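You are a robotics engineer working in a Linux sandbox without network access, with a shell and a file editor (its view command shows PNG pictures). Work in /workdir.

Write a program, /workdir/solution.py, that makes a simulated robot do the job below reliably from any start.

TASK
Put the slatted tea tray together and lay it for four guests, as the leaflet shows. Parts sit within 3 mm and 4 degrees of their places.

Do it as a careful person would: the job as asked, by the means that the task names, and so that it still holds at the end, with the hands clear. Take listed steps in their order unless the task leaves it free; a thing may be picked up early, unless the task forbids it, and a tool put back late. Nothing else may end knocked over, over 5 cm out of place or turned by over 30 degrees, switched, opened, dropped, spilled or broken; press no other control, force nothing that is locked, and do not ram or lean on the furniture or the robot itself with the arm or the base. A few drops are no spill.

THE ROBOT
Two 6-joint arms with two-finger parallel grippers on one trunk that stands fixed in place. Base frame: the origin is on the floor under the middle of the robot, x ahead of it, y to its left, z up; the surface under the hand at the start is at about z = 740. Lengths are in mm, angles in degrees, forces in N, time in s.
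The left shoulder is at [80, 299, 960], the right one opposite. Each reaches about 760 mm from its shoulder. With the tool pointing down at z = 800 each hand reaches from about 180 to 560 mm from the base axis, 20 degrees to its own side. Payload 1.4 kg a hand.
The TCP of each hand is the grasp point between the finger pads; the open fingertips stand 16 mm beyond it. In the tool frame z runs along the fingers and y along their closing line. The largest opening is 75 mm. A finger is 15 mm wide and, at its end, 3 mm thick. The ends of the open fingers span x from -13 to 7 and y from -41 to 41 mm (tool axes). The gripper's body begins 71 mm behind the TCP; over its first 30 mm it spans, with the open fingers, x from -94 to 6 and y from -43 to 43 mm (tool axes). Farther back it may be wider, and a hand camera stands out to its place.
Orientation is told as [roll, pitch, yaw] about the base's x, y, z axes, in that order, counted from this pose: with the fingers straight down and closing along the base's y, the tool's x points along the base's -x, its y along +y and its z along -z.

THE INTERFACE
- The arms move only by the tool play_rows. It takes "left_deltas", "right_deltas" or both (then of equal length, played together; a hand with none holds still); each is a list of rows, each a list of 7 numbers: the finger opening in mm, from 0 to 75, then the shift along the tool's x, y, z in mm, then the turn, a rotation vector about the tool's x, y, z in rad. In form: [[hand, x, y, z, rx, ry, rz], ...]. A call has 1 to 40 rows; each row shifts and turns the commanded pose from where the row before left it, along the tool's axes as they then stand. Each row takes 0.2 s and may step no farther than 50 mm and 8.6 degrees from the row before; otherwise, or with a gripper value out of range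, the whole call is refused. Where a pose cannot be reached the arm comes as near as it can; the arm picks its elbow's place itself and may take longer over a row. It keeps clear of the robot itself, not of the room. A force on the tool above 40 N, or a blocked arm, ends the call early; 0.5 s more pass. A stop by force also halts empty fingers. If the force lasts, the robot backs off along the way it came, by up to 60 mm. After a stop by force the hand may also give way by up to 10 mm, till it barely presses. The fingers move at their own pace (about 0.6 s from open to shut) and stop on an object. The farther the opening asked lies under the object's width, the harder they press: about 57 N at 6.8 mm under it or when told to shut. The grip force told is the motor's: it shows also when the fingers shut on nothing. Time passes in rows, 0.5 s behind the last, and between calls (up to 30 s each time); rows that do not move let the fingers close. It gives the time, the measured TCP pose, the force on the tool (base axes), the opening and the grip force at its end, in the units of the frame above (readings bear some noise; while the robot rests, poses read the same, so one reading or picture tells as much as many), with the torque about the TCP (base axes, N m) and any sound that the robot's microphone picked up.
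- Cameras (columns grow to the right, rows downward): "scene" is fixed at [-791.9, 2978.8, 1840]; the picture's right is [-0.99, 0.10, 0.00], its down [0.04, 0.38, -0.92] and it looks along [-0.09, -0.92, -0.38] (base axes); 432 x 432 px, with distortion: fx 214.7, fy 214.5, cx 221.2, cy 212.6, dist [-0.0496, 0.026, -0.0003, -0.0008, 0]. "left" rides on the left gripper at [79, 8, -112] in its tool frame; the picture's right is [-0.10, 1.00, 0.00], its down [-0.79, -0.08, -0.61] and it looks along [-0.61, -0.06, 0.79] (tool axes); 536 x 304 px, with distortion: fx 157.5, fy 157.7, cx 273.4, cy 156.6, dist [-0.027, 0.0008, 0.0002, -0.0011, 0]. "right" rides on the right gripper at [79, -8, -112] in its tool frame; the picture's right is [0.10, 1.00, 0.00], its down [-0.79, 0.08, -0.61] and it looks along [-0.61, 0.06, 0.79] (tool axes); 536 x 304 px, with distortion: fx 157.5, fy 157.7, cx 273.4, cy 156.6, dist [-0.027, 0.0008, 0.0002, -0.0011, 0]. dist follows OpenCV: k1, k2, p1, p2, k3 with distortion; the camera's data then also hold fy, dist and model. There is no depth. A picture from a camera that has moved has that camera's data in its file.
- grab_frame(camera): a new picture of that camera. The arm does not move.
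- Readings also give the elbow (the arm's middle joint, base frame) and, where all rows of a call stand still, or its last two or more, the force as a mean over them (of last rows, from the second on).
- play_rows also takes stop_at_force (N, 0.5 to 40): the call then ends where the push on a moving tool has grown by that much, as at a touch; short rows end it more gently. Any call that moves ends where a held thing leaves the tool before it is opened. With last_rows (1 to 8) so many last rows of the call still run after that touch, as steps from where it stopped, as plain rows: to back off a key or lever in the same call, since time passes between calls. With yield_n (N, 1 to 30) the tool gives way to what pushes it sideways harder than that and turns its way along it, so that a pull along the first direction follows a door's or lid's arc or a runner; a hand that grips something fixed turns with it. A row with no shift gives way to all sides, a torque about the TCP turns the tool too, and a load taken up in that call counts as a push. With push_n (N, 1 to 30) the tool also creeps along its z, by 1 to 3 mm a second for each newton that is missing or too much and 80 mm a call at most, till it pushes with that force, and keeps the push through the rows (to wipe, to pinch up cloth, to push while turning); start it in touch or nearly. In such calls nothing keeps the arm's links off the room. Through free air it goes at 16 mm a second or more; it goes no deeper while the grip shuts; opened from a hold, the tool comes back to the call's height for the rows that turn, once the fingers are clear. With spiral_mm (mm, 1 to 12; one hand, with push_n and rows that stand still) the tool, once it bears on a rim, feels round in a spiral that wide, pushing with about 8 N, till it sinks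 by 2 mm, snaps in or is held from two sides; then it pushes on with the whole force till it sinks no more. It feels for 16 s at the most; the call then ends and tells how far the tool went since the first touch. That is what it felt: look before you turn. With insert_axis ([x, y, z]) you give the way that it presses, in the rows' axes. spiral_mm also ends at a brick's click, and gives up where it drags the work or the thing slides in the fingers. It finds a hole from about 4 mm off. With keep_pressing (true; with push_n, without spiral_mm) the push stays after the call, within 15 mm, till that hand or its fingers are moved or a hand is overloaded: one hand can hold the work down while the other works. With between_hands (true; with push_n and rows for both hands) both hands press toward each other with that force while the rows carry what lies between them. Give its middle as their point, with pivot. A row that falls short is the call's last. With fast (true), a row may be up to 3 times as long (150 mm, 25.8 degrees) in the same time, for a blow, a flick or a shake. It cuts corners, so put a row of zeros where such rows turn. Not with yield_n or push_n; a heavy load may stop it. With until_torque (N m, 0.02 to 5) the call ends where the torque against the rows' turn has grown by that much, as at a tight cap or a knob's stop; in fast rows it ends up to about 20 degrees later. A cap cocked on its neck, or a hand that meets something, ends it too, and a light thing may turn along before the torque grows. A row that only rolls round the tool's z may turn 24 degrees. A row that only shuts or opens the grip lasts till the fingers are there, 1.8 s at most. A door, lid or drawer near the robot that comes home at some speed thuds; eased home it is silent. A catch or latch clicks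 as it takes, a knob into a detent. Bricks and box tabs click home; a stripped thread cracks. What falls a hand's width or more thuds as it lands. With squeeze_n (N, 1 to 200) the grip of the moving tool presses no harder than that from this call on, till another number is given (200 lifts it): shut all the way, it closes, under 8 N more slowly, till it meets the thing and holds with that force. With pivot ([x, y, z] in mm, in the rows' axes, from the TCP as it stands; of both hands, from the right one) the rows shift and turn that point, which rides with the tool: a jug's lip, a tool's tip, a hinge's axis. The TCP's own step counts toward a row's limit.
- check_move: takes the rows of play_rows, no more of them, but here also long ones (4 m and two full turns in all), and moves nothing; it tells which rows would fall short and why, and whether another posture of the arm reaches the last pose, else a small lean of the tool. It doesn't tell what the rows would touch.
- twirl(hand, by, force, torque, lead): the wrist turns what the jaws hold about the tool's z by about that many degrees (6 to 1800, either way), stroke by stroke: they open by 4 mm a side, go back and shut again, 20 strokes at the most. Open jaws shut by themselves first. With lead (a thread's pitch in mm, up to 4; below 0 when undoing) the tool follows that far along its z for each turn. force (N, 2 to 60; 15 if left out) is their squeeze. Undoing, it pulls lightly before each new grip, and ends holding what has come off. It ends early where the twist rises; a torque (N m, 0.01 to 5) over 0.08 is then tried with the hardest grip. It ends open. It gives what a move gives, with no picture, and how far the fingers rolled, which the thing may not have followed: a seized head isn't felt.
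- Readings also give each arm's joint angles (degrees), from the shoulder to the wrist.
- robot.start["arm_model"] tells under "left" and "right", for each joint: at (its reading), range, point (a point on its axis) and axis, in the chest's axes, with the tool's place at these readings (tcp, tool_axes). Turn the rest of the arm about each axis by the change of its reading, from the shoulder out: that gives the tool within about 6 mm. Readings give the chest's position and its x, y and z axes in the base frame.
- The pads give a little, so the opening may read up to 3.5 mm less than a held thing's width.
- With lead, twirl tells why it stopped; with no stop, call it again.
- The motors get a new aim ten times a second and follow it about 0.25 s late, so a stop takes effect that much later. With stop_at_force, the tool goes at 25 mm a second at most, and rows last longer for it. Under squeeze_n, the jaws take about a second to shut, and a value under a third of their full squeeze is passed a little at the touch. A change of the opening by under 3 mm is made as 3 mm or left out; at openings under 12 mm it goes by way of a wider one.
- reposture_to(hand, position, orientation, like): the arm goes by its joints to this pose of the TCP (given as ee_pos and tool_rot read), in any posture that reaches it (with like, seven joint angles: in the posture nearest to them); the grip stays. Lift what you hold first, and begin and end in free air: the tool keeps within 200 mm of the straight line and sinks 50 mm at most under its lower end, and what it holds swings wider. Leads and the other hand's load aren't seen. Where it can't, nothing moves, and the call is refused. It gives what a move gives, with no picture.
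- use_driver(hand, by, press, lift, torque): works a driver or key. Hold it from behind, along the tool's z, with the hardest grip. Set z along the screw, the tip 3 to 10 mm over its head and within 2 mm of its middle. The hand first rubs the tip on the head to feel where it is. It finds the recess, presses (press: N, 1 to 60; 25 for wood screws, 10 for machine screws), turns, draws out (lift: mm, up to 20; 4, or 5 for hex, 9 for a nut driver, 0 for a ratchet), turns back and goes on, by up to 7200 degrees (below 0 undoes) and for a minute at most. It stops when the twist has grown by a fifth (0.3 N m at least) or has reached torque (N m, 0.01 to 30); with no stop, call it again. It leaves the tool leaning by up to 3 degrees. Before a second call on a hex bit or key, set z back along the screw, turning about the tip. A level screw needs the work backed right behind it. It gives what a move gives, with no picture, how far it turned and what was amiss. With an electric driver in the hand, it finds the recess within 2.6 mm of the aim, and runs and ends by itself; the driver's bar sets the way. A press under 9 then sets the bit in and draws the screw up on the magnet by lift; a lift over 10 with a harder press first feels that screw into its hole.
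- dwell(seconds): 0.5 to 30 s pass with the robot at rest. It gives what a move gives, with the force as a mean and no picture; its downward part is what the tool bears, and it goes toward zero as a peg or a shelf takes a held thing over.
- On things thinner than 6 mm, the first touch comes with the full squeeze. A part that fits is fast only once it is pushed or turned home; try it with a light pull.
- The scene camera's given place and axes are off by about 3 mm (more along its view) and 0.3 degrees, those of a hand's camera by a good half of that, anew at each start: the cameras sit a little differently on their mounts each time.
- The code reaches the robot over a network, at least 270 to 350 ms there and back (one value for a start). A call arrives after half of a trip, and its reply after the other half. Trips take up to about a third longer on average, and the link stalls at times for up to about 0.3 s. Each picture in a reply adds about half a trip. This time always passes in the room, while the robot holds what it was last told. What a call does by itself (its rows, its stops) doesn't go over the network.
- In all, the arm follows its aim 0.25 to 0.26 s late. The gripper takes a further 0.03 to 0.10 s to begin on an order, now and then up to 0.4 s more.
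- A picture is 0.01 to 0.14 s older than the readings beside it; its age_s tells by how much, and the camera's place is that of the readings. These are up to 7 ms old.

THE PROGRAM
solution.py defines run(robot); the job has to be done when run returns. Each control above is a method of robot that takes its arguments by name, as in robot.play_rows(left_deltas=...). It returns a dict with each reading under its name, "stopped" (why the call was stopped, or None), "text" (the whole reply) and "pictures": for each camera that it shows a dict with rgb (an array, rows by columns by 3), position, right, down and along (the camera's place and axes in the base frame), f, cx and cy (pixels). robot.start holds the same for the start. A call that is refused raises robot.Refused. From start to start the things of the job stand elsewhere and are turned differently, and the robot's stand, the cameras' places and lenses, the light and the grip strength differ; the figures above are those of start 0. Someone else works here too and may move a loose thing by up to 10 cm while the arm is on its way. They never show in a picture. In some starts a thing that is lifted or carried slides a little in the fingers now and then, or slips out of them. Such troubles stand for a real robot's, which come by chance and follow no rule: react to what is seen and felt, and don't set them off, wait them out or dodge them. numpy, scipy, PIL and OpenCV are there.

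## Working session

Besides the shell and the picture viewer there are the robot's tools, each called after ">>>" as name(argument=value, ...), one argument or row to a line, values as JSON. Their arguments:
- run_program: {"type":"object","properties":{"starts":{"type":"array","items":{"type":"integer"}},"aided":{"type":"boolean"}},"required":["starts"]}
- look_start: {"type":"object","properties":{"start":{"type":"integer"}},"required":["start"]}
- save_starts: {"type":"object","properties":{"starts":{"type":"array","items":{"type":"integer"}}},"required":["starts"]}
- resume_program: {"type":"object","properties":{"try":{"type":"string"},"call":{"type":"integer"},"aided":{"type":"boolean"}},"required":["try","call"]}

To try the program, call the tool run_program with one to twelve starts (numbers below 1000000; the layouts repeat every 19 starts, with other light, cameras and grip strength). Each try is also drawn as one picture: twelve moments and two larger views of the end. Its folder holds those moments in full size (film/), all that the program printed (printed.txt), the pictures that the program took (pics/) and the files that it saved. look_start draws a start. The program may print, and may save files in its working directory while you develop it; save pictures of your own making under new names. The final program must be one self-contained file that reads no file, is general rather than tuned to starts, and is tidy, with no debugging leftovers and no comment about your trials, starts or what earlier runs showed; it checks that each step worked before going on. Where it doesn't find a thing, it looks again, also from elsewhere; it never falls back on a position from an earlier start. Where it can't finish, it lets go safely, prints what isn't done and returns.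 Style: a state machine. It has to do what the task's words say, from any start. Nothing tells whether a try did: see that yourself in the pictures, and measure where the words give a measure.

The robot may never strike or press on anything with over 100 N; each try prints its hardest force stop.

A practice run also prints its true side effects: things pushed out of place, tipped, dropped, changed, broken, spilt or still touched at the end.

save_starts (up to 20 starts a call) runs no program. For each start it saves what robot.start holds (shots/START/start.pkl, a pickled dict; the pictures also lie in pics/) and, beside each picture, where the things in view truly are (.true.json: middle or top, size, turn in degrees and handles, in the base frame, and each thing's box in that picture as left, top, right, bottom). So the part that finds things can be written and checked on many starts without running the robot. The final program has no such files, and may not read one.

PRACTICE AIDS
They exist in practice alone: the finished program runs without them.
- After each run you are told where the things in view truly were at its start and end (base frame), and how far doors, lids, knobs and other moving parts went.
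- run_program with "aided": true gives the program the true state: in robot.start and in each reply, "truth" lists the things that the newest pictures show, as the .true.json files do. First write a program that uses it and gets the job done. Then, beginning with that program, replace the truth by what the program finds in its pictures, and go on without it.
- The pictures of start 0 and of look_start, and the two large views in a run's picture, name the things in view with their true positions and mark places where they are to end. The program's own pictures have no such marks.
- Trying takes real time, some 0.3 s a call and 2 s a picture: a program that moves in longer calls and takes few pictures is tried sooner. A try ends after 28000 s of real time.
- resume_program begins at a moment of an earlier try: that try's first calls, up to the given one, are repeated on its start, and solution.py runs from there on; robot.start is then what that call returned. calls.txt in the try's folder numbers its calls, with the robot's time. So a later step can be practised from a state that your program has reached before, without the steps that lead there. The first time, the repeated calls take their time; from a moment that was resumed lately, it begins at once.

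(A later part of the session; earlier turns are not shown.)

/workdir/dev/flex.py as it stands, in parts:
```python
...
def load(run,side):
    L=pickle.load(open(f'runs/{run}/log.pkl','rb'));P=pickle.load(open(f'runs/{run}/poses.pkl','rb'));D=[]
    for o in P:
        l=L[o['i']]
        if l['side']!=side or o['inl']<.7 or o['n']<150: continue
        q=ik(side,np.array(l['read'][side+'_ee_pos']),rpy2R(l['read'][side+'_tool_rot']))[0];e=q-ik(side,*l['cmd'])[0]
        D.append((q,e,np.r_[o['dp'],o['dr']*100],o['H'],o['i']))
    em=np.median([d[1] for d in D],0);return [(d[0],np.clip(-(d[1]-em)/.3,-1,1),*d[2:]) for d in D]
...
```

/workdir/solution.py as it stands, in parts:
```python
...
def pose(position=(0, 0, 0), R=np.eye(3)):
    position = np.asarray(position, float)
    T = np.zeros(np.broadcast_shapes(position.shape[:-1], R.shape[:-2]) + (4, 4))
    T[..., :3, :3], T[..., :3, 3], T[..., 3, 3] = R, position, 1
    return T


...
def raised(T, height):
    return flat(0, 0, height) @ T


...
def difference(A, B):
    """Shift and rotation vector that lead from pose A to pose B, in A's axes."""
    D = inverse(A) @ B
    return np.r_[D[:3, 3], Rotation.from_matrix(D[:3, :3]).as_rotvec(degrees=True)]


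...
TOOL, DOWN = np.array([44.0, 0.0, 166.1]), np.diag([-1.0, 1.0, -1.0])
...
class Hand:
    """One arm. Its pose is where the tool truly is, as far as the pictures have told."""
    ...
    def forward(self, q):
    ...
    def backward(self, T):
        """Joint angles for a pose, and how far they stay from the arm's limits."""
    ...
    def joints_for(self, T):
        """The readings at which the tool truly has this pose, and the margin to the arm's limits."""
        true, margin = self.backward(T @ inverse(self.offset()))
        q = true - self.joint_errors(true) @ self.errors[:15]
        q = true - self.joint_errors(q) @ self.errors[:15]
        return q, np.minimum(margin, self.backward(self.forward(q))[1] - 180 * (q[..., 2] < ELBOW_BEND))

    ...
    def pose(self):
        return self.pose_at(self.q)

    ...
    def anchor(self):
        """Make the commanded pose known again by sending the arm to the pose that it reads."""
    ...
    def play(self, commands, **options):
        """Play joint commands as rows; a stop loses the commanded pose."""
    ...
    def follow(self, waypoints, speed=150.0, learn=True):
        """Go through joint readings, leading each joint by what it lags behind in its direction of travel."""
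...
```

```bash
cd /workdir; grep -v "^  step\|^far" runs/007_start0/printed.txt | sed 's/every row is in reach/ok/g; s/left hand would fall short: row 1 (row 1://g' | cut -c1-420 | head -50
```

```text
anchor [-0.06 -0.    0.    0.    0.    0.04]
{'stopped': None, 'text': 'ok', 'ok': ''}
760 | 0 | 200 | 260:ok | 220:ok | 190: the arm would meet the robot's body; short by 5.0 mm and 0.0 degrees | 160: the arm would meet the robot's body; short by 93.0 mm and 0.0 degree | 130: the arm would meet the robot's body; short by 140.0 mm and 0.0 degre
760 | 0 | 130 | 260:ok | 220:ok | 190:ok | 160: the arm would meet the robot's body; short by 29.0 mm and 0.0 degree | 130: the arm would meet the robot's body; short by 85.0 mm and 0.0 degree
760 | 0 | 60 | 260:ok | 220:ok | 190:ok | 160: the arm would meet the robot's body; short by 33.0 mm and 0.0 degree | 130: the arm would meet the robot's body; short by 99.0 mm and 0.0 degree
760 | 0 | 0 | 260:ok | 220:ok | 190:ok | 160: the arm would meet the robot's body; short by 37.0 mm and 0.0 degree | 130: the arm would meet the robot's body; short by 111.0 mm and 0.0 degre
760 | -60 | 200 | 260:ok | 220: the arm would meet the robot's body; short by 5.0 mm and 1.0 degrees | 190: the arm would meet the robot's body; short by 60.0 mm and 15.0 degre | 160: the arm would meet the robot's body; short by 104.0 mm and 25.0 degr | 130: the arm would meet the robot's body; short by 150.0 mm and 34.0 degr
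760 | -60 | 130 | 260:ok | 220: the arm would meet the robot's body; short by 7.0 mm and 2.0 degrees | 190: the arm would meet the robot's body; short by 69.0 mm and 16.0 degre | 160: the arm would meet the robot's body; short by 101.0 mm and 21.0 degr | 130: the arm would meet the robot's body; short by 131.0 mm and 27.0 degr
760 | -60 | 60 | 260:ok | 220: the arm would meet the robot's body; short by 8.0 mm and 2.0 degrees | 190: the arm would meet the robot's body; short by 81.0 mm and 16.0 degre | 160: the arm would meet the robot's body; short by 117.0 mm and 21.0 degr | 130: the arm would meet the robot's body; short by 149.0 mm and 27.0 degr
760 | -60 | 0 | 260:ok | 220: the arm would meet the robot's body; short by 7.0 mm and 1.0 degrees | 190: the arm would meet the robot's body; short by 91.0 mm and 16.0 degre | 160: the arm would meet the robot's body; short by 133.0 mm and 22.0 degr | 130: the arm would meet the robot's body; short by 170.0 mm and 27.0 degr
760 | -120 | 200 | 260: the arm would meet the robot's body; short by 8.0 mm and 4.0 degrees | 220: the arm would meet the robot's body; short by 50.0 mm and 26.0 degre | 190: the arm would meet the robot's body; short by 77.0 mm and 39.0 degre | 160: the arm would meet the robot's body; short by 106.0 mm and 51.0 degr | 130: the arm would meet the robot's body; short by 135.0 mm and 61.0 degr
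760 | -120 | 130 | 260: the arm would meet the robot's body; short by 9.0 mm and 4.0 degrees | 220: the arm would meet the robot's body; short by 58.0 mm and 26.0 degre | 190: the arm would meet the robot's body; short by 88.0 mm and 39.0 degre | 160: the arm would meet the robot's body; short by 119.0 mm and 51.0 degr | 130: the arm would meet the robot's body; short by 150.0 mm and 61.0 degr
760 | -120 | 60 | 260: the arm would meet the robot's body; short by 11.0 mm and 4.0 degree | 220: the arm would meet the robot's body; short by 68.0 mm and 26.0 degre | 190: the arm would meet the robot's body; short by 103.0 mm and 39.0 degr | 160: the arm would meet the robot's body; short by 138.0 mm and 51.0 degr | 130: the arm would meet the robot's body; short by 171.0 mm and 61.0 degr
760 | -120 | 0 | 260: the arm would meet the robot's body; short by 13.0 mm and 4.0 degree | 220: the arm would meet the robot's body; short by 78.0 mm and 26.0 degre | 190: the arm would meet the robot's body; short by 117.0 mm and 39.0 degr | 160: the arm would meet the robot's body; short by 156.0 mm and 51.0 degr | 130: the arm would meet the robot's body; short by 193.0 mm and 61.0 degr
760 | -170 | 200 |    - |    - |    - | 160: the arm would meet the robot's body; short by 111.0 mm and 75.0 degr | 130: the arm would meet the robot's body; short by 139.0 mm and 89.0 degr
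760 | -170 | 130 |    - | 220: the arm would meet the robot's body; short by 81.0 mm and 53.0 degre | 190: the arm would meet the robot's body; short by 102.0 mm and 64.0 degr | 160: the arm would meet the robot's body; short by 124.0 mm and 75.0 degr | 130: the arm would meet the robot's body; short by 155.0 mm and 89.0 degr
760 | -170 | 60 | 260: the arm would meet the robot's body; short by 72.0 mm and 40.0 degre | 220: the arm would meet the robot's body; short by 95.0 mm and 53.0 degre | 190: the arm would meet the robot's body; short by 119.0 mm and 64.0 degr | 160: the arm would meet the robot's body; short by 144.0 mm and 75.0 degr | 130: the arm would meet the robot's body; short by 177.0 mm and 89.0 degr
760 | -170 | 0 | 260: the arm would meet the robot's body; short by 83.0 mm and 40.0 degre | 220: the arm would meet the robot's body; short by 109.0 mm and 53.0 degr | 190: the arm would meet the robot's body; short by 136.0 mm and 64.0 degr | 160: the arm would meet the robot's body; short by 163.0 mm and 75.0 degr | 130: the arm would meet the robot's body; short by 199.0 mm and 89.0 degr
830 | 0 | 200 | 260:ok | 220:ok | 190:ok | 160: the arm would meet the robot's body; short by 19.0 mm and 0.0 degree | 130: the arm would meet the robot's body; short by 61.0 mm and 0.0 degree
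830 | 0 | 130 | 260:ok | 220:ok | 190:ok | 160: the arm would meet the robot's body; short by 26.0 mm and 0.0 degree | 130: the arm would meet the robot's body; short by 73.0 mm and 0.0 degree
830 | 0 | 60 | 260:ok | 220:ok | 190:ok | 160: the arm would meet the robot's body; short by 31.0 mm and 0.0 degree | 130: the arm would meet the robot's body; short by 86.0 mm and 0.0 degree
830 | 0 | 0 | 260:ok | 220:ok | 190:ok | 160: the arm would meet the robot's body; short by 34.0 mm and 0.0 degree | 130: the arm would meet the robot's body; short by 102.0 mm and 0.0 degre
830 | -60 | 200 | 260:ok | 220:ok | 190: the arm would meet the robot's body; short by 28.0 mm and 9.0 degree | 160: the arm would meet the robot's body; short by 66.0 mm and 20.0 degre | 130: the arm would meet the robot's body; short by 107.0 mm and 30.0 degr
830 | -60 | 130 | 260:ok | 220:ok | 190: the arm would meet the robot's body; short by 34.0 mm and 9.0 degree | 160: the arm would meet the robot's body; short by 76.0 mm and 19.0 degre | 130: the arm would meet the robot's body; short by 87.0 mm and 21.0 degre
830 | -60 | 60 | 260:ok | 220:ok | 190: the arm would meet the robot's body; short by 43.0 mm and 10.0 degre | 160: the arm would meet the robot's body; short by 91.0 mm and 19.0 degre | 130: the arm would meet the robot's body; short by 103.0 mm and 20.0 degr
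830 | -60 | 0 | 260:ok | 220:ok | 190: the arm would meet the robot's body; short by 51.0 mm and 10.0 degre | 160: the arm would meet the robot's body; short by 108.0 mm and 19.0 degr | 130: the arm would meet the robot's body; short by 120.0 mm and 20.0 degr
830 | -120 | 200 | 260:ok | 220: the arm would meet the robot's body; short by 10.0 mm and 7.0 degree | 190: the arm would meet the robot's body; short by 39.0 mm and 26.0 degre | 160: the arm would meet the robot's body; short by 67.0 mm and 40.0 degre | 130: the arm would meet the robot's body; short by 73.0 mm and 40.0 degre
830 | -120 | 130 | 260:ok | 220: the arm would meet the robot's body; short by 13.0 mm and 7.0 degree | 190: the arm would meet the robot's body; short by 48.0 mm and 26.0 degre | 160: the arm would meet the robot's body; short by 80.0 mm and 40.0 degre | 130: the arm would meet the robot's body; short by 86.0 mm and 41.0 degre
830 | -120 | 60 | 260:ok | 220: the arm would meet the robot's body; short by 16.0 mm and 7.0 degree | 190: the arm would meet the robot's body; short by 60.0 mm and 26.0 degre | 160: the arm would meet the robot's body; short by 98.0 mm and 41.0 degre | 130: the arm would meet the robot's body; short by 103.0 mm and 41.0 degr
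830 | -120 | 0 | 260:ok | 220: the arm would meet the robot's body; short by 19.0 mm and 7.0 degree | 190: the arm would meet the robot's body; short by 71.0 mm and 26.0 degre | 160: the arm would meet the robot's body; short by 115.0 mm and 41.0 degr | 130: the arm would meet the robot's body; short by 119.0 mm and 41.0 degr
830 | -170 | 200 |    - |    - |    - | 160: the arm would meet the robot's body; short by 66.0 mm and 57.0 degre | 130: the arm would meet the robot's body; short by 73.0 mm and 57.0 degre
830 | -170 | 130 |    - | 220:ok | 190: the arm would meet the robot's body; short by 45.0 mm and 35.0 degre | 160: the arm would meet the robot's body; short by 79.0 mm and 57.0 degre | 130: the arm would meet the robot's body; short by 85.0 mm and 57.0 degre
830 | -170 | 60 | 260:ok | 220:ok | 190: the arm would meet the robot's body; short by 56.0 mm and 35.0 degre | 160: the arm would meet the robot's body; short by 97.0 mm and 57.0 degre | 130: the arm would meet the robot's body; short by 101.0 mm and 57.0 degr
830 | -170 | 0 | 260:ok | 220:ok | 190: the arm would meet the robot's body; short by 65.0 mm and 35.0 degre | 160: the arm would meet the robot's body; short by 113.0 mm and 57.0 degr | 130: the arm would meet the robot's body; short by 117.0 mm and 57.0 degr
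```

```bash
cd /workdir; cat src/a_*.py src/b_*.py src/c_*.py src/d_*.py > solution.py; cat >> solution.py <<'E'

def run(robot):
    import pickle
    np.set_printoptions(linewidth=200,suppress=True,precision=2)
    L=Hand(robot,'left');L.anchor()
    T=pose((420,350,830),DOWN)
    L.follow([L.joints_for(T)[0]])
    log=[]
    def go(c,n=2,tag=''):
        L.play([c]*n);log.append((tag,L.command.copy(),L.q.copy(),L.force.copy()))
    c0=L.command.copy()
    for j in (0,1,2,3):
        for d in list(np.arange(0,2.01,.2))+list(np.arange(1.8,-.41,-.2)):
            go(c0+np.eye(6)[j]*d,2,f'ramp{j}')
        go(c0,2,'back')
    for k in range(6): go(c0,1,'still')
    c=c0+[1,-3,2,2,1,1]
    go(c,1,'jump')
    for k in range(5): go(c,1,'still')
    rng=np.random.default_rng(0)
    for k in range(80):
        c=c+rng.normal(size=6)*.6*(rng.random(6)<.6)-.1*(c-c0)
        go(c,2,'rand')
    pickle.dump(log,open('log.pkl','wb'))
    for t,c,q,f in log[:125]: print(t,c-c0,q-c0,f)
E
```

```text
(no output)
```

>>> run_program(
  starts=[0],
  aided=true,
)

```text
start 0: the program ran to its end; ended at 240 s after 190 calls; force stops 0; side effects: none; picture: runs/008_start0/film.png
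truly, at the start (base frame, mm): drip pan middle [419.0, 589.0, 752.0], turned 2.0 degrees; slat middle [314.0, 63.0, 746.0], turned 3.0 degrees; slat middle [388.0, 90.0, 746.0], turned -7.0 degrees; slat middle [459.0, 75.0, 746.0], turned -7.0 degrees; slat middle [515.0, 99.0, 746.0], turned 0.0 degrees; slat middle [571.0, 60.0, 746.0], turned -4.0 degrees; slat middle [737.0, 167.0, 746.0], turned 94.0 degrees; clay teapot middle [436.0, 734.0, 768.0], turned -87.0 degrees; clay teapot lid middle [361.0, 767.0, 754.0], turned -117.0 degrees; tea pitcher middle [465.0, -101.0, 773.0], turned 40.0 degrees; tea sieve middle [374.0, -110.0, 753.0], turned -77.0 degrees; tasting cup middle [554.0, 397.0, 756.0], turned 27.0 degrees; tasting cup middle [596.0, 541.0, 756.0], turned -177.0 degrees; tasting cup middle [591.0, 239.0, 756.0], turned 106.0 degrees; tea tray frame middle [420.0, 350.0, 764.0], turned -90.0 degrees; jasmine middle [475.0, -690.0, 758.0], turned -65.0 degrees
truly, at the end (base frame, mm): drip pan middle [419.0, 589.0, 752.0], turned 2.0 degrees; slat middle [314.0, 63.0, 746.0], turned 3.0 degrees; slat middle [388.0, 90.0, 746.0], turned -7.0 degrees; slat middle [459.0, 75.0, 746.0], turned -7.0 degrees; slat middle [515.0, 99.0, 746.0], turned 0.0 degrees; slat middle [571.0, 60.0, 746.0], turned -4.0 degrees; slat middle [737.0, 167.0, 746.0], turned 94.0 degrees; clay teapot middle [436.0, 734.0, 768.0], turned -87.0 degrees; clay teapot lid middle [361.0, 767.0, 754.0], turned -117.0 degrees; tea pitcher middle [465.0, -101.0, 773.0], turned 40.0 degrees; tea sieve middle [374.0, -110.0, 753.0], turned -77.0 degrees; tasting cup middle [554.0, 397.0, 756.0], turned 27.0 degrees; tasting cup middle [596.0, 541.0, 756.0], turned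 -177.0 degrees; tasting cup middle [591.0, 239.0, 756.0], turned 106.0 degrees; tea tray frame middle [420.0, 350.0, 764.0], turned -90.0 degrees; leaflet middle [816.0, 423.0, 873.0], turned -86.0 degrees
ill [0. 0. 0. 0. 0. 0.] [-0.08  0.15 -0.37  0.26  0.05  0.12] [ 2.7 -0.4  0.1]
still [0. 0. 0. 0. 0. 0.] [-0.08  0.15 -0.37  0.26  0.05  0.12] [ 1.8 -1.   0.2]
still [0. 0. 0. 0. 0. 0.] [-0.08  0.15 -0.37  0.26  0.05  0.12] [2.5 1.1 0.4]
still [0. 0. 0. 0. 0. 0.] [-0.08  0.14 -0.32  0.22  0.05  0.12] [2.7 0.  0. ]
jump [ 1. -3.  2.  2.  1.  1.] [ 0.51 -2.25  1.49  1.75  0.47  0.72] [ 5.5  0.8 -1.1]
still [ 1. -3.  2.  2.  1.  1.] [ 0.57 -2.22  1.49  1.81  0.58  0.77] [ 3.9  1.6 -0.9]
still [ 1. -3.  2.  2.  1.  1.] [ 0.57 -2.22  1.49  1.81  0.58  0.77] [ 3.6  0.6 -0.7]
still [ 1. -3.  2.  2.  1.  1.] [ 0.57 -2.24  1.53  1.8   0.58  0.77] [3.2 0.9 0.3]
still [ 1. -3.  2.  2.  1.  1.] [ 0.58 -2.24  1.53  1.8   0.58  0.78] [ 3.8  1.2 -0.8]
still [ 1. -3.  2.  2.  1.  1.] [ 0.58 -2.24  1.53  1.8   0.58  0.78] [ 4.1  1.9 -0.9]
rand [ 0.9  -2.7   2.18  1.8   0.9   1.12] [ 0.58 -2.3   1.95  1.73  0.62  0.78] [ 4.   1.  -0.2]
rand [-0.59 -2.56  1.22  1.18  0.81  1.01] [-0.41 -2.26  1.82  1.51  0.68  0.79] [-0.2 -0.5 -0.7]
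rand [-0.53 -2.25  0.65  1.06  0.45  1.04] [-0.43 -2.26  0.94  1.5   0.58  0.87] [-3.3 -1.8 -0.5]
rand [-0.87 -2.1   1.06  0.96 -0.35  0.93] [-0.6  -2.2   0.81  1.41  0.25  0.8 ] [ 1.6 -1.3  1.4]
rand [ 0.3  -1.1   1.16  0.86 -0.31  1.23] [-0.01 -1.94  1.07  1.19  0.19  1.19] [-2.4  0.1 -0.1]
rand [ 0.01 -0.99  2.09  0.48 -0.28  1.11] [-0.02 -1.83  1.63  0.82  0.12  1.18] [-0.8  0.4  1.9]
rand [ 0.01 -1.26  2.98  0.43 -0.65  1.  ] [-0.06 -1.81  2.66  0.63 -0.28  1.14] [-0.3 -0.1  0.4]
rand [-0.76 -1.14  2.68  0.39 -1.04  0.9 ] [-0.51 -1.66  2.62  0.78 -0.76  1.09] [-3.4 -1.6 -0.4]
rand [-0.59 -1.37  1.61  0.35 -0.63  0.81] [-0.51 -1.75  2.1   0.57 -0.65  1.09] [-3.9 -2.3  0.3]
rand [-0.53 -1.01  1.45  0.38 -0.62  0.85] [-0.49 -1.65  1.63  0.65 -0.68  1.11] [-1.8 -0.1  0. ]
rand [-0.   -0.4   1.35 -0.52 -0.55  0.3 ] [-0.24 -0.96  1.51  0.38 -0.64  0.75] [-4.6 -0.9  0.1]
rand [ 0.16 -0.14  1.21 -0.47  0.13  0.27] [-0.1  -0.84  1.52 -0.08 -0.38  0.3 ] [-5.1  0.1  0.5]
rand [ 0.37 -0.13  0.87 -0.42  0.11 -0.24] [ 0.21 -0.69  1.04 -0.08 -0.12  0.11] [-2.8  0.7  0.6]
rand [ 0.34  0.06  0.72 -0.38  0.1   0.09] [ 0.18 -0.67  1.1  -0.16 -0.12  0.08] [-4.   0.6  0.1]
rand [ 0.3   0.06  0.65 -0.34  0.09  0.64] [ 0.13 -0.6   0.98 -0.02 -0.11  0.43] [-3.1 -0.4  0.3]
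rand [ 0.13 -0.07 -0.04  0.06 -0.04  0.31] [ 0.01 -0.58  0.4   0.25 -0.15  0.31] [-5.1 -0.8 -1.9]
rand [-0.67  0.59 -0.04 -0.12  0.95  0.28] [-0.47 -0.28  0.29  0.15  0.67  0.33] [-4.6 -1.8  0.4]
```

```bash
cd /workdir; python3 - <<'E'
import pickle,numpy as np
np.set_printoptions(linewidth=250,suppress=True,precision=2)
L=pickle.load(open('runs/008_start0/log.pkl','rb'));c0=L[0][1]
for j in range(4):
    R=[l for l in L if l[0]==f'ramp{j}']
    print('J',j+1);print('cmd',np.array([l[1][j]-c0[j] for l in R]))
    for k in range(6): print(f'q{k+1} ',np.array([l[2][k]-c0[k] for l in R]))
E
sed -n 1,12p runs/008_start0/calls.txt | cut -c1-250
```

```text
J 1
cmd [ 0.   0.2  0.4  0.6  0.8  1.   1.2  1.4  1.6  1.8  2.   1.8  1.6  1.4  1.2  1.   0.8  0.6  0.4  0.2  0.  -0.2 -0.4]
q1  [ 0.16  0.24  0.33  0.52  0.56  0.65  0.9   1.05  1.38  1.64  1.87  1.83  1.71  1.63  1.37  1.29  1.02  0.92  0.66  0.6   0.33  0.05 -0.19]
q2  [-0.87 -0.46 -0.41 -0.36 -0.42 -0.5  -0.46 -0.43 -0.36 -0.37 -0.37 -0.38 -0.4  -0.39 -0.38 -0.37 -0.44 -0.38 -0.43 -0.39 -0.35 -0.33 -0.4 ]
q3  [1.05 0.59 0.36 0.28 0.36 0.47 0.38 0.38 0.21 0.31 0.3  0.32 0.31 0.29 0.33 0.2  0.35 0.31 0.36 0.32 0.23 0.24 0.31]
q4  [-0.08 -0.14 -0.06 -0.03 -0.15 -0.17 -0.09 -0.12 -0.03 -0.12 -0.11 -0.12 -0.09 -0.08 -0.1   0.01 -0.17 -0.18 -0.18 -0.18 -0.13 -0.18 -0.18]
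q5  [0.46 0.45 0.44 0.44 0.42 0.32 0.12 0.12 0.22 0.22 0.22 0.22 0.22 0.22 0.02 0.02 0.01 0.01 0.01 0.01 0.01 0.11 0.11]
q6  [ 0.46  0.34  0.33  0.22  0.26  0.15 -0.    0.05  0.08  0.14  0.17  0.13  0.11  0.13  0.07  0.09  0.02  0.02  0.06  0.    0.04  0.05  0.01]
J 2
cmd [ 0.   0.2  0.4  0.6  0.8  1.   1.2  1.4  1.6  1.8  2.   1.8  1.6  1.4  1.2  1.   0.8  0.6  0.4  0.2  0.  -0.2 -0.4]
q1  [-0.06  0.06  0.1   0.06 -0.05  0.07  0.06 -0.08 -0.05  0.02  0.07  0.07  0.07  0.   -0.01 -0.01 -0.03 -0.07  0.11 -0.04 -0.03  0.03  0.07]
q2  [-0.38 -0.32 -0.32  0.27  0.3   0.27  0.32  0.61  0.64  0.99  0.95  1.07  1.07  1.08  0.99  1.03  1.02  1.04  1.02  0.95  0.88  0.89  0.25]
q3  [0.24 0.23 0.27 0.11 0.1  0.19 0.25 0.3  0.29 0.25 0.31 0.18 0.18 0.17 0.3  0.13 0.15 0.1  0.11 0.09 0.14 0.07 0.13]
q4  [-0.14  0.02 -0.12  0.18  0.05 -0.02 -0.23 -0.05 -0.06  0.02 -0.12  0.11  0.11 -0.09 -0.13 -0.1  -0.01  0.03  0.12  0.02  0.04  0.08 -0.14]
q5  [ 0.11  0.14  0.12  0.02  0.    0.1   0.09 -0.04 -0.04  0.01  0.09  0.02  0.02 -0.   -0.   -0.02 -0.   -0.    0.01 -0.02 -0.02  0.08  0.08]
q6  [0.04 0.06 0.1  0.06 0.05 0.07 0.06 0.02 0.05 0.02 0.07 0.07 0.07 0.1  0.1  0.09 0.07 0.03 0.11 0.06 0.07 0.13 0.17]
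J 3
cmd [ 0.   0.2  0.4  0.6  0.8  1.   1.2  1.4  1.6  1.8  2.   1.8  1.6  1.4  1.2  1.   0.8  0.6  0.4  0.2  0.  -0.2 -0.4]
q1  [-0.   -0.05 -0.08  0.    0.    0.02  0.08 -0.    0.05  0.02  0.02  0.04  0.03 -0.04 -0.13 -0.18 -0.03 -0.09 -0.08 -0.13 -0.11 -0.13 -0.14]
q2  [0.25 0.28 0.31 0.2  0.26 0.28 0.31 0.33 0.31 0.35 0.29 0.3  0.33 0.24 0.21 0.31 0.27 0.28 0.2  0.34 0.2  0.21 0.3 ]
q3  [ 0.15  0.14  0.15  0.51  0.45  0.94  1.07  1.1   1.45  1.41  1.86  1.82  1.74  1.69  1.52  1.08  0.87  0.8   0.86  0.26 -0.04 -0.16 -0.55]
q4  [-0.15  0.03  0.   -0.06  0.04 -0.17 -0.02  0.02 -0.01  0.09  0.02  0.05  0.09  0.13  0.13  0.28  0.22  0.28  0.1   0.36  0.3   0.4   0.4 ]
q5  [-0.02  0.    0.    0.03  0.04  0.08  0.02  0.03  0.07  0.09  0.02  0.02  0.02  0.01 -0.01 -0.04  0.02  0.02 -0.01 -0.03  0.    0.   -0.04]
q6  [0.1  0.05 0.02 0.1  0.1  0.12 0.08 0.1  0.15 0.12 0.13 0.14 0.13 0.06 0.07 0.02 0.08 0.11 0.12 0.07 0.08 0.07 0.06]
J 4
cmd [ 0.   0.2  0.4  0.6  0.8  1.   1.2  1.4  1.6  1.8  2.   1.8  1.6  1.4  1.2  1.   0.8  0.6  0.4  0.2  0.  -0.2 -0.4]
q1  [-0.08  0.02 -0.02  0.03  0.   -0.06 -0.01 -0.06  0.03 -0.03 -0.04 -0.01 -0.02 -0.04 -0.11 -0.05 -0.08 -0.09 -0.11 -0.12 -0.12 -0.09 -0.14]
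q2  [0.23 0.22 0.16 0.25 0.22 0.19 0.23 0.19 0.25 0.2  0.21 0.24 0.19 0.18 0.15 0.22 0.22 0.23 0.21 0.19 0.19 0.18 0.25]
q3  [-0.42 -0.37 -0.28 -0.33 -0.32 -0.37 -0.41 -0.3  -0.41 -0.31 -0.36 -0.38 -0.37 -0.34 -0.29 -0.41 -0.42 -0.41 -0.39 -0.4  -0.4  -0.38 -0.47]
q4  [0.35 0.39 0.27 0.72 0.75 1.15 1.22 1.57 1.61 1.96 2.   2.09 1.94 1.93 1.91 1.96 1.35 1.34 1.34 0.66 0.66 0.55 0.18]
q5  [-0.04  0.08  0.06  0.03  0.03 -0.03  0.08  0.04  0.03  0.09  0.09  0.1  -0.03 -0.03 -0.03 -0.03 -0.01 -0.01 -0.    0.    0.   -0.01 -0.06]
q6  [0.12 0.12 0.08 0.13 0.1  0.04 0.09 0.04 0.13 0.07 0.06 0.09 0.08 0.06 0.09 0.05 0.12 0.11 0.1  0.08 0.08 0.11 0.06]
1 0.9 s reposture_to
2 3.4 s play_rows
3 4.7 s play_rows
4 5.9 s play_rows
5 7.2 s play_rows
6 8.4 s play_rows
7 9.7 s play_rows
8 10.9 s play_rows
9 12.2 s play_rows
10 13.5 s play_rows
11 14.7 s play_rows
12 16.0 s play_rows
```

```bash
cd /workdir; cat runs/005_start17/pics/004_right.json; cat src/a_*.py src/b_*.py src/c_*.py src/d_*.py > solution.py; cat >> solution.py <<'E'

def run(robot):
    import pickle
    np.set_printoptions(linewidth=200,suppress=True,precision=2)
    L=Hand(robot,'left');L.anchor()
    T=pose((400,350,880),DOWN)
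    L.follow([L.joints_for(T)[0]])
    log=[];rd=L.read
    def read(r): rd(r);L.last={k:v for k,v in r.items() if k.startswith('left')}
    L.read=read
    def go(cs,tag):
        c,q=L.command.copy(),L.q.copy();L.play(list(cs));log.append((tag,c,q,L.command.copy(),L.q.copy(),L.last))
    rng=np.random.default_rng(0);c0=L.command.copy()
    sg=np.array([1,1,1,-1,1,1.])
    for name,back,n in (('b1',2.0,1),('b3',2.0,3),('B3',3.5,3),('B8',3.5,8)):
        for k in range(14):
            c=c0+rng.normal(size=6)*.3;b=c-sg*back*np.array([.7,1.3,1,1,1,1])
            go([b,b]+[b+(c-b)*(i+1)/n for i in range(n)]+[c],name)
    for n in (1,3,8):
        for k in range(14):
            T=L.forward(c0+rng.normal(size=6)*.3);c=L.backward(T)[0];b=c-sg*2.5*np.array([.7,1.3,1,1,1,1])
            go([b,b]+[b+(c-b)*(i+1)/3 for i in range(3)]+[c],'pre')
            go([L.backward(raised(T,-14*(i+1)/n))[0] for i in list(range(n))+[n-1]],f'down{n}')
    pickle.dump(log,open('log.pkl','wb'))
    for name in dict.fromkeys(l[0] for l in log):
        S=[l for l in log if l[0]==name];E=np.array([l[4]-l[3] for l in S]);D=np.array([difference(L.forward(l[3]),L.forward(l[4])) for l in S])
        print(name,'lag',E.mean(0),E.std(0),'tool',D.mean(0),D.std(0))
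E
```

```text
{"position": [172.2, -458.9, 1091.3], "right": [0.253, 0.9673, -0.011], "down": [0.7664, -0.1935, 0.6125], "along": [0.5904, -0.1635, -0.7904], "f": 157.5, "cx": 273.4, "cy": 156.6, "fy": 157.7, "dist": [-0.027, 0.0008, 0.0002, -0.0011, 0], "model": "radial", "age_s": 0.045}
```

>>> run_program(
  starts=[0,7,15],
  aided=true,
)

```text
start 0: the program crashed; ended at 145 s after 69 calls; force stops 0; side effects: none; picture: runs/009_start0/film.png
truly, at the start (base frame, mm): drip pan middle [419.0, 589.0, 752.0], turned 2.0 degrees; slat middle [314.0, 63.0, 746.0], turned 3.0 degrees; slat middle [388.0, 90.0, 746.0], turned -7.0 degrees; slat middle [459.0, 75.0, 746.0], turned -7.0 degrees; slat middle [515.0, 99.0, 746.0], turned 0.0 degrees; slat middle [571.0, 60.0, 746.0], turned -4.0 degrees; slat middle [737.0, 167.0, 746.0], turned 94.0 degrees; clay teapot middle [436.0, 734.0, 768.0], turned -87.0 degrees; clay teapot lid middle [361.0, 767.0, 754.0], turned -117.0 degrees; tea pitcher middle [465.0, -101.0, 773.0], turned 40.0 degrees; tea sieve middle [374.0, -110.0, 753.0], turned -77.0 degrees; tasting cup middle [554.0, 397.0, 756.0], turned 27.0 degrees; tasting cup middle [596.0, 541.0, 756.0], turned -177.0 degrees; tasting cup middle [591.0, 239.0, 756.0], turned 106.0 degrees; tea tray frame middle [420.0, 350.0, 764.0], turned -90.0 degrees; jasmine middle [475.0, -690.0, 758.0], turned -65.0 degrees
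truly, at the end (base frame, mm): drip pan middle [419.0, 589.0, 752.0], turned 2.0 degrees; slat middle [314.0, 63.0, 746.0], turned 3.0 degrees; slat middle [388.0, 90.0, 746.0], turned -7.0 degrees; slat middle [459.0, 75.0, 746.0], turned -7.0 degrees; slat middle [515.0, 99.0, 746.0], turned 0.0 degrees; slat middle [571.0, 60.0, 746.0], turned -4.0 degrees; slat middle [737.0, 167.0, 746.0], turned 94.0 degrees; clay teapot middle [436.0, 734.0, 768.0], turned -87.0 degrees; clay teapot lid middle [361.0, 767.0, 754.0], turned -117.0 degrees; tea pitcher middle [465.0, -101.0, 773.0], turned 40.0 degrees; tea sieve middle [374.0, -110.0, 753.0], turned -77.0 degrees; tasting cup middle [554.0, 397.0, 756.0], turned 27.0 degrees; tasting cup middle [596.0, 541.0, 756.0], turned -177.0 degrees; tasting cup middle [591.0, 239.0, 756.0], turned 106.0 degrees; tea tray frame middle [420.0, 350.0, 764.0], turned -90.0 degrees; leaflet middle [816.0, 423.0, 873.0], turned -86.0 degrees
Traceback (most recent call last):
  File "solution.py", line 721, in play
    reply = self.robot.play_rows(**{self.side + "_deltas": np.array(rows[first:first + 40]).tolist()}, **options)
Refused: row 1 steps farther than a row can; nothing moved

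During handling of the above exception, another exception occurred:

Traceback (most recent call last):
  File "solution.py", line 804, in run
    go([b,b]+[b+(c-b)*(i+1)/3 for i in range(3)]+[c],'pre')
    ~~^^^^^^^^^^^^^^^^^^^^^^^^^^^^^^^^^^^^^^^^^^^^^^^^^^^^^
  File "solution.py", line 794, in go
    c,q=L.command.copy(),L.q.copy();L.play(list(cs));log.append((tag,c,q,L.command.copy(),L.q.copy(),L.last))
                                    ~~~~~~^^^^^^^^^^
  File "solution.py", line 723, in play
    raise Trouble(f"a move was refused: {refusal}")
<run_path>.Trouble: a move was refused: row 1 steps farther than a row can; nothing moved

start 7: the program crashed; ended at 145 s after 69 calls; force stops 0; side effects: none; picture: runs/009_start7/film.png
truly, at the start (base frame, mm): drip pan middle [377.0, 614.0, 752.0], turned -16.0 degrees; slat middle [285.0, 77.0, 746.0], turned 1.0 degrees; slat middle [357.0, 78.0, 746.0], turned 0.0 degrees; slat middle [409.0, 61.0, 746.0], turned 4.0 degrees; slat middle [472.0, 103.0, 746.0], turned 3.0 degrees; slat middle [531.0, 122.0, 746.0], turned -1.0 degrees; slat middle [659.0, 32.0, 746.0], turned 67.0 degrees; clay teapot middle [458.0, 823.0, 768.0], turned 138.0 degrees; clay teapot lid middle [295.0, 817.0, 754.0], turned -4.0 degrees; tea pitcher middle [476.0, -135.0, 773.0], turned 58.0 degrees; tea sieve middle [323.0, -75.0, 753.0], turned 21.0 degrees; tasting cup middle [497.0, 470.0, 756.0], turned -91.0 degrees; tasting cup middle [562.0, 380.0, 756.0], turned 155.0 degrees; tasting cup middle [564.0, 551.0, 756.0], turned 150.0 degrees; tea tray frame middle [370.0, 350.0, 764.0], turned -90.0 degrees
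truly, at the end (base frame, mm): drip pan middle [377.0, 614.0, 752.0], turned -16.0 degrees; slat middle [285.0, 77.0, 746.0], turned 1.0 degrees; slat middle [357.0, 78.0, 746.0], turned 0.0 degrees; slat middle [409.0, 61.0, 746.0], turned 4.0 degrees; slat middle [472.0, 103.0, 746.0], turned 3.0 degrees; slat middle [531.0, 122.0, 746.0], turned -1.0 degrees; slat middle [659.0, 32.0, 746.0], turned 67.0 degrees; clay teapot middle [458.0, 823.0, 768.0], turned 138.0 degrees; clay teapot lid middle [295.0, 817.0, 754.0], turned -4.0 degrees; tea pitcher middle [476.0, -135.0, 773.0], turned 58.0 degrees; tea sieve middle [323.0, -75.0, 753.0], turned 21.0 degrees; tasting cup middle [497.0, 470.0, 756.0], turned -91.0 degrees; tasting cup middle [562.0, 380.0, 756.0], turned 155.0 degrees; tasting cup middle [564.0, 551.0, 756.0], turned 150.0 degrees; tea tray frame middle [370.0, 350.0, 764.0], turned -90.0 degrees; leaflet middle [722.0, 343.0, 873.0], turned -89.0 degrees
Traceback (most recent call last):
  File "solution.py", line 721, in play
    reply = self.robot.play_rows(**{self.side + "_deltas": np.array(rows[first:first + 40]).tolist()}, **options)
Refused: row 1 steps farther than a row can; nothing moved

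During handling of the above exception, another exception occurred:

Traceback (most recent call last):
  File "solution.py", line 804, in run
    go([b,b]+[b+(c-b)*(i+1)/3 for i in range(3)]+[c],'pre')
    ~~^^^^^^^^^^^^^^^^^^^^^^^^^^^^^^^^^^^^^^^^^^^^^^^^^^^^^
  File "solution.py", line 794, in go
    c,q=L.command.copy(),L.q.copy();L.play(list(cs));log.append((tag,c,q,L.command.copy(),L.q.copy(),L.last))
                                    ~~~~~~^^^^^^^^^^
  File "solution.py", line 723, in play
    raise Trouble(f"a move was refused: {refusal}")
<run_path>.Trouble: a move was refused: row 1 steps farther than a row can; nothing moved

start 15: the program crashed; ended at 146 s after 69 calls; force stops 0; side effects: none; picture: runs/009_start15/film.png
truly, at the start (base frame, mm): drip pan middle [373.0, 626.0, 752.0], turned -3.0 degrees; slat middle [286.0, 114.0, 746.0], turned 8.0 degrees; slat middle [352.0, 89.0, 746.0], turned 0.0 degrees; slat middle [412.0, 102.0, 746.0], turned -3.0 degrees; slat middle [470.0, 107.0, 746.0], turned 5.0 degrees; slat middle [526.0, 82.0, 746.0], turned 3.0 degrees; slat middle [662.0, 7.0, 746.0], turned -128.0 degrees; clay teapot middle [376.0, 779.0, 768.0], turned -42.0 degrees; clay teapot lid middle [633.0, 619.0, 754.0], turned 2.0 degrees; tea pitcher middle [503.0, -83.0, 773.0], turned 50.0 degrees; tea sieve middle [305.0, -74.0, 753.0], turned -69.0 degrees; tasting cup middle [578.0, 542.0, 756.0], turned -98.0 degrees; tasting cup middle [502.0, 392.0, 756.0], turned -90.0 degrees; tasting cup middle [587.0, 470.0, 756.0], turned 4.0 degrees; tasting cup middle [578.0, 384.0, 756.0], turned 115.0 degrees; tea tray frame middle [370.0, 350.0, 764.0], turned -90.0 degrees
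truly, at the end (base frame, mm): drip pan middle [373.0, 626.0, 752.0], turned -3.0 degrees; slat middle [286.0, 114.0, 746.0], turned 8.0 degrees; slat middle [352.0, 89.0, 746.0], turned 0.0 degrees; slat middle [412.0, 102.0, 746.0], turned -3.0 degrees; slat middle [470.0, 107.0, 746.0], turned 5.0 degrees; slat middle [526.0, 82.0, 746.0], turned 3.0 degrees; slat middle [662.0, 7.0, 746.0], turned -128.0 degrees; clay teapot middle [376.0, 779.0, 768.0], turned -42.0 degrees; clay teapot lid middle [633.0, 619.0, 754.0], turned 2.0 degrees; tea pitcher middle [503.0, -83.0, 773.0], turned 50.0 degrees; tea sieve middle [305.0, -74.0, 753.0], turned -69.0 degrees; tasting cup middle [578.0, 542.0, 756.0], turned -98.0 degrees; tasting cup middle [502.0, 392.0, 756.0], turned -90.0 degrees; tasting cup middle [587.0, 470.0, 756.0], turned 4.0 degrees; tasting cup middle [578.0, 384.0, 756.0], turned 115.0 degrees; tea tray frame middle [370.0, 350.0, 764.0], turned -90.0 degrees
Traceback (most recent call last):
  File "solution.py", line 721, in play
    reply = self.robot.play_rows(**{self.side + "_deltas": np.array(rows[first:first + 40]).tolist()}, **options)
Refused: row 1 steps farther than a row can; nothing moved

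During handling of the above exception, another exception occurred:

Traceback (most recent call last):
  File "solution.py", line 804, in run
    go([b,b]+[b+(c-b)*(i+1)/3 for i in range(3)]+[c],'pre')
    ~~^^^^^^^^^^^^^^^^^^^^^^^^^^^^^^^^^^^^^^^^^^^^^^^^^^^^^
  File "solution.py", line 794, in go
    c,q=L.command.copy(),L.q.copy();L.play(list(cs));log.append((tag,c,q,L.command.copy(),L.q.copy(),L.last))
                                    ~~~~~~^^^^^^^^^^
  File "solution.py", line 723, in play
    raise Trouble(f"a move was refused: {refusal}")
<run_path>.Trouble: a move was refused: row 1 steps farther than a row can; nothing moved
```

```bash
cd /workdir; for s in 0 7 15; do cat runs/009_start$s/printed.txt; done
```

```text
Traceback (most recent call last):
  File "solution.py", line 721, in play
    reply = self.robot.play_rows(**{self.side + "_deltas": np.array(rows[first:first + 40]).tolist()}, **options)
Refused: row 1 steps farther than a row can; nothing moved

During handling of the above exception, another exception occurred:

Traceback (most recent call last):
  File "solution.py", line 804, in run
    go([b,b]+[b+(c-b)*(i+1)/3 for i in range(3)]+[c],'pre')
    ~~^^^^^^^^^^^^^^^^^^^^^^^^^^^^^^^^^^^^^^^^^^^^^^^^^^^^^
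  File "solution.py", line 794, in go
    c,q=L.command.copy(),L.q.copy();L.play(list(cs));log.append((tag,c,q,L.command.copy(),L.q.copy(),L.last))
                                    ~~~~~~^^^^^^^^^^
  File "solution.py", line 723, in play
    raise Trouble(f"a move was refused: {refusal}")
<run_path>.Trouble: a move was refused: row 1 steps farther than a row can; nothing moved
Traceback (most recent call last):
  File "solution.py", line 721, in play
    reply = self.robot.play_rows(**{self.side + "_deltas": np.array(rows[first:first + 40]).tolist()}, **options)
Refused: row 1 steps farther than a row can; nothing moved

During handling of the above exception, another exception occurred:

Traceback (most recent call last):
  File "solution.py", line 804, in run
    go([b,b]+[b+(c-b)*(i+1)/3 for i in range(3)]+[c],'pre')
    ~~^^^^^^^^^^^^^^^^^^^^^^^^^^^^^^^^^^^^^^^^^^^^^^^^^^^^^
  File "solution.py", line 794, in go
    c,q=L.command.copy(),L.q.copy();L.play(list(cs));log.append((tag,c,q,L.command.copy(),L.q.copy(),L.last))
                                    ~~~~~~^^^^^^^^^^
  File "solution.py", line 723, in play
    raise Trouble(f"a move was refused: {refusal}")
<run_path>.Trouble: a move was refused: row 1 steps farther than a row can; nothing moved
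Traceback (most recent call last):
  File "solution.py", line 721, in play
    reply = self.robot.play_rows(**{self.side + "_deltas": np.array(rows[first:first + 40]).tolist()}, **options)
Refused: row 1 steps farther than a row can; nothing moved

During handling of the above exception, another exception occurred:

Traceback (most recent call last):
  File "solution.py", line 804, in run
    go([b,b]+[b+(c-b)*(i+1)/3 for i in range(3)]+[c],'pre')
    ~~^^^^^^^^^^^^^^^^^^^^^^^^^^^^^^^^^^^^^^^^^^^^^^^^^^^^^
  File "solution.py", line 794, in go
    c,q=L.command.copy(),L.q.copy();L.play(list(cs));log.append((tag,c,q,L.command.copy(),L.q.copy(),L.last))
                                    ~~~~~~^^^^^^^^^^
  File "solution.py", line 723, in play
    raise Trouble(f"a move was refused: {refusal}")
<run_path>.Trouble: a move was refused: row 1 steps farther than a row can; nothing moved
```

```bash
cd /workdir; python3 - <<'E'
s=open('solution.py').read()
s=s.replace("go([b,b]+[b+(c-b)*(i+1)/3 for i in range(3)]+[c],'pre')","go([(L.command+b)/2,b,b]+[b+(c-b)*(i+1)/3 for i in range(3)]+[c],'pre')")
open('solution.py','w').write(s)
E
```

```text
(no output)
```

>>> run_program(
  starts=[7],
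  aided=true,
)

```text
start 7: the program ran to its end; ended at 300 s after 142 calls; force stops 0; side effects: none; picture: runs/010_start7/film.png
truly, at the start (base frame, mm): drip pan middle [377.0, 614.0, 752.0], turned -16.0 degrees; slat middle [285.0, 77.0, 746.0], turned 1.0 degrees; slat middle [357.0, 78.0, 746.0], turned 0.0 degrees; slat middle [409.0, 61.0, 746.0], turned 4.0 degrees; slat middle [472.0, 103.0, 746.0], turned 3.0 degrees; slat middle [531.0, 122.0, 746.0], turned -1.0 degrees; slat middle [659.0, 32.0, 746.0], turned 67.0 degrees; clay teapot middle [458.0, 823.0, 768.0], turned 138.0 degrees; clay teapot lid middle [295.0, 817.0, 754.0], turned -4.0 degrees; tea pitcher middle [476.0, -135.0, 773.0], turned 58.0 degrees; tea sieve middle [323.0, -75.0, 753.0], turned 21.0 degrees; tasting cup middle [497.0, 470.0, 756.0], turned -91.0 degrees; tasting cup middle [562.0, 380.0, 756.0], turned 155.0 degrees; tasting cup middle [564.0, 551.0, 756.0], turned 150.0 degrees; tea tray frame middle [370.0, 350.0, 764.0], turned -90.0 degrees
truly, at the end (base frame, mm): drip pan middle [377.0, 614.0, 752.0], turned -16.0 degrees; slat middle [285.0, 77.0, 746.0], turned 1.0 degrees; slat middle [357.0, 78.0, 746.0], turned 0.0 degrees; slat middle [409.0, 61.0, 746.0], turned 4.0 degrees; slat middle [472.0, 103.0, 746.0], turned 3.0 degrees; slat middle [531.0, 122.0, 746.0], turned -1.0 degrees; slat middle [659.0, 32.0, 746.0], turned 67.0 degrees; clay teapot middle [458.0, 823.0, 768.0], turned 138.0 degrees; clay teapot lid middle [295.0, 817.0, 754.0], turned -4.0 degrees; tea pitcher middle [476.0, -135.0, 773.0], turned 58.0 degrees; tea sieve middle [323.0, -75.0, 753.0], turned 21.0 degrees; tasting cup middle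 [497.0, 470.0, 756.0], turned -91.0 degrees; tasting cup middle [562.0, 380.0, 756.0], turned 155.0 degrees; tasting cup middle [564.0, 551.0, 756.0], turned 150.0 degrees; tea tray frame middle [370.0, 350.0, 764.0], turned -90.0 degrees; leaflet middle [722.0, 343.0, 873.0], turned -89.0 degrees
b1 lag [-0.19 -0.81 -0.71  0.36 -0.28 -0.32] [0.16 0.28 0.46 0.38 0.09 0.16] tool [-3.39  0.94 -7.35  0.14 -1.19  0.14] [1.14 1.04 1.81 0.1  0.18 0.14]
b3 lag [-0.33 -0.64 -0.5   0.33 -0.39 -0.42] [0.12 0.22 0.33 0.23 0.11 0.1 ] tool [-2.09  1.44 -5.63  0.28 -0.86  0.1 ] [0.87 0.7  0.93 0.12 0.1  0.11]
B3 lag [-0.3  -0.79 -0.02  0.02 -0.36 -0.46] [0.08 0.28 0.28 0.19 0.1  0.11] tool [-1.04  1.19 -4.57  0.25 -0.84  0.17] [0.88 0.64 1.11 0.1  0.15 0.11]
B8 lag [-0.1  -0.86 -0.08  0.06 -0.28 -0.37] [0.11 0.24 0.28 0.23 0.11 0.15] tool [-1.4   0.2  -5.23  0.17 -0.91  0.28] [0.56 0.59 0.62 0.1  0.2  0.14]
pre lag [-0.19 -0.82  0.01  0.03 -0.36 -0.4 ] [0.14 0.21 0.39 0.39 0.11 0.17] tool [-0.95  0.49 -4.67  0.26 -0.83  0.22] [0.71 0.92 1.56 0.1  0.13 0.14]
down1 lag [-0.18 -0.88 -0.02  0.09 -0.33 -0.36] [0.16 0.22 0.3  0.24 0.1  0.15] tool [-1.17  0.49 -5.12  0.23 -0.85  0.19] [0.94 1.02 1.03 0.09 0.09 0.13]
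down3 lag [-0.15 -0.67 -0.06 -0.06 -0.37 -0.36] [0.11 0.14 0.31 0.29 0.09 0.17] tool [-1.67  0.25 -3.93  0.27 -0.82  0.22] [0.55 0.64 0.87 0.09 0.11 0.16]
down8 lag [-0.08 -0.83 -0.44  0.51 -0.37 -0.29] [0.07 0.17 0.28 0.32 0.11 0.15] tool [-1.78 -0.22 -6.61  0.27 -0.81  0.22] [0.53 0.38 1.53 0.11 0.1  0.12]
```

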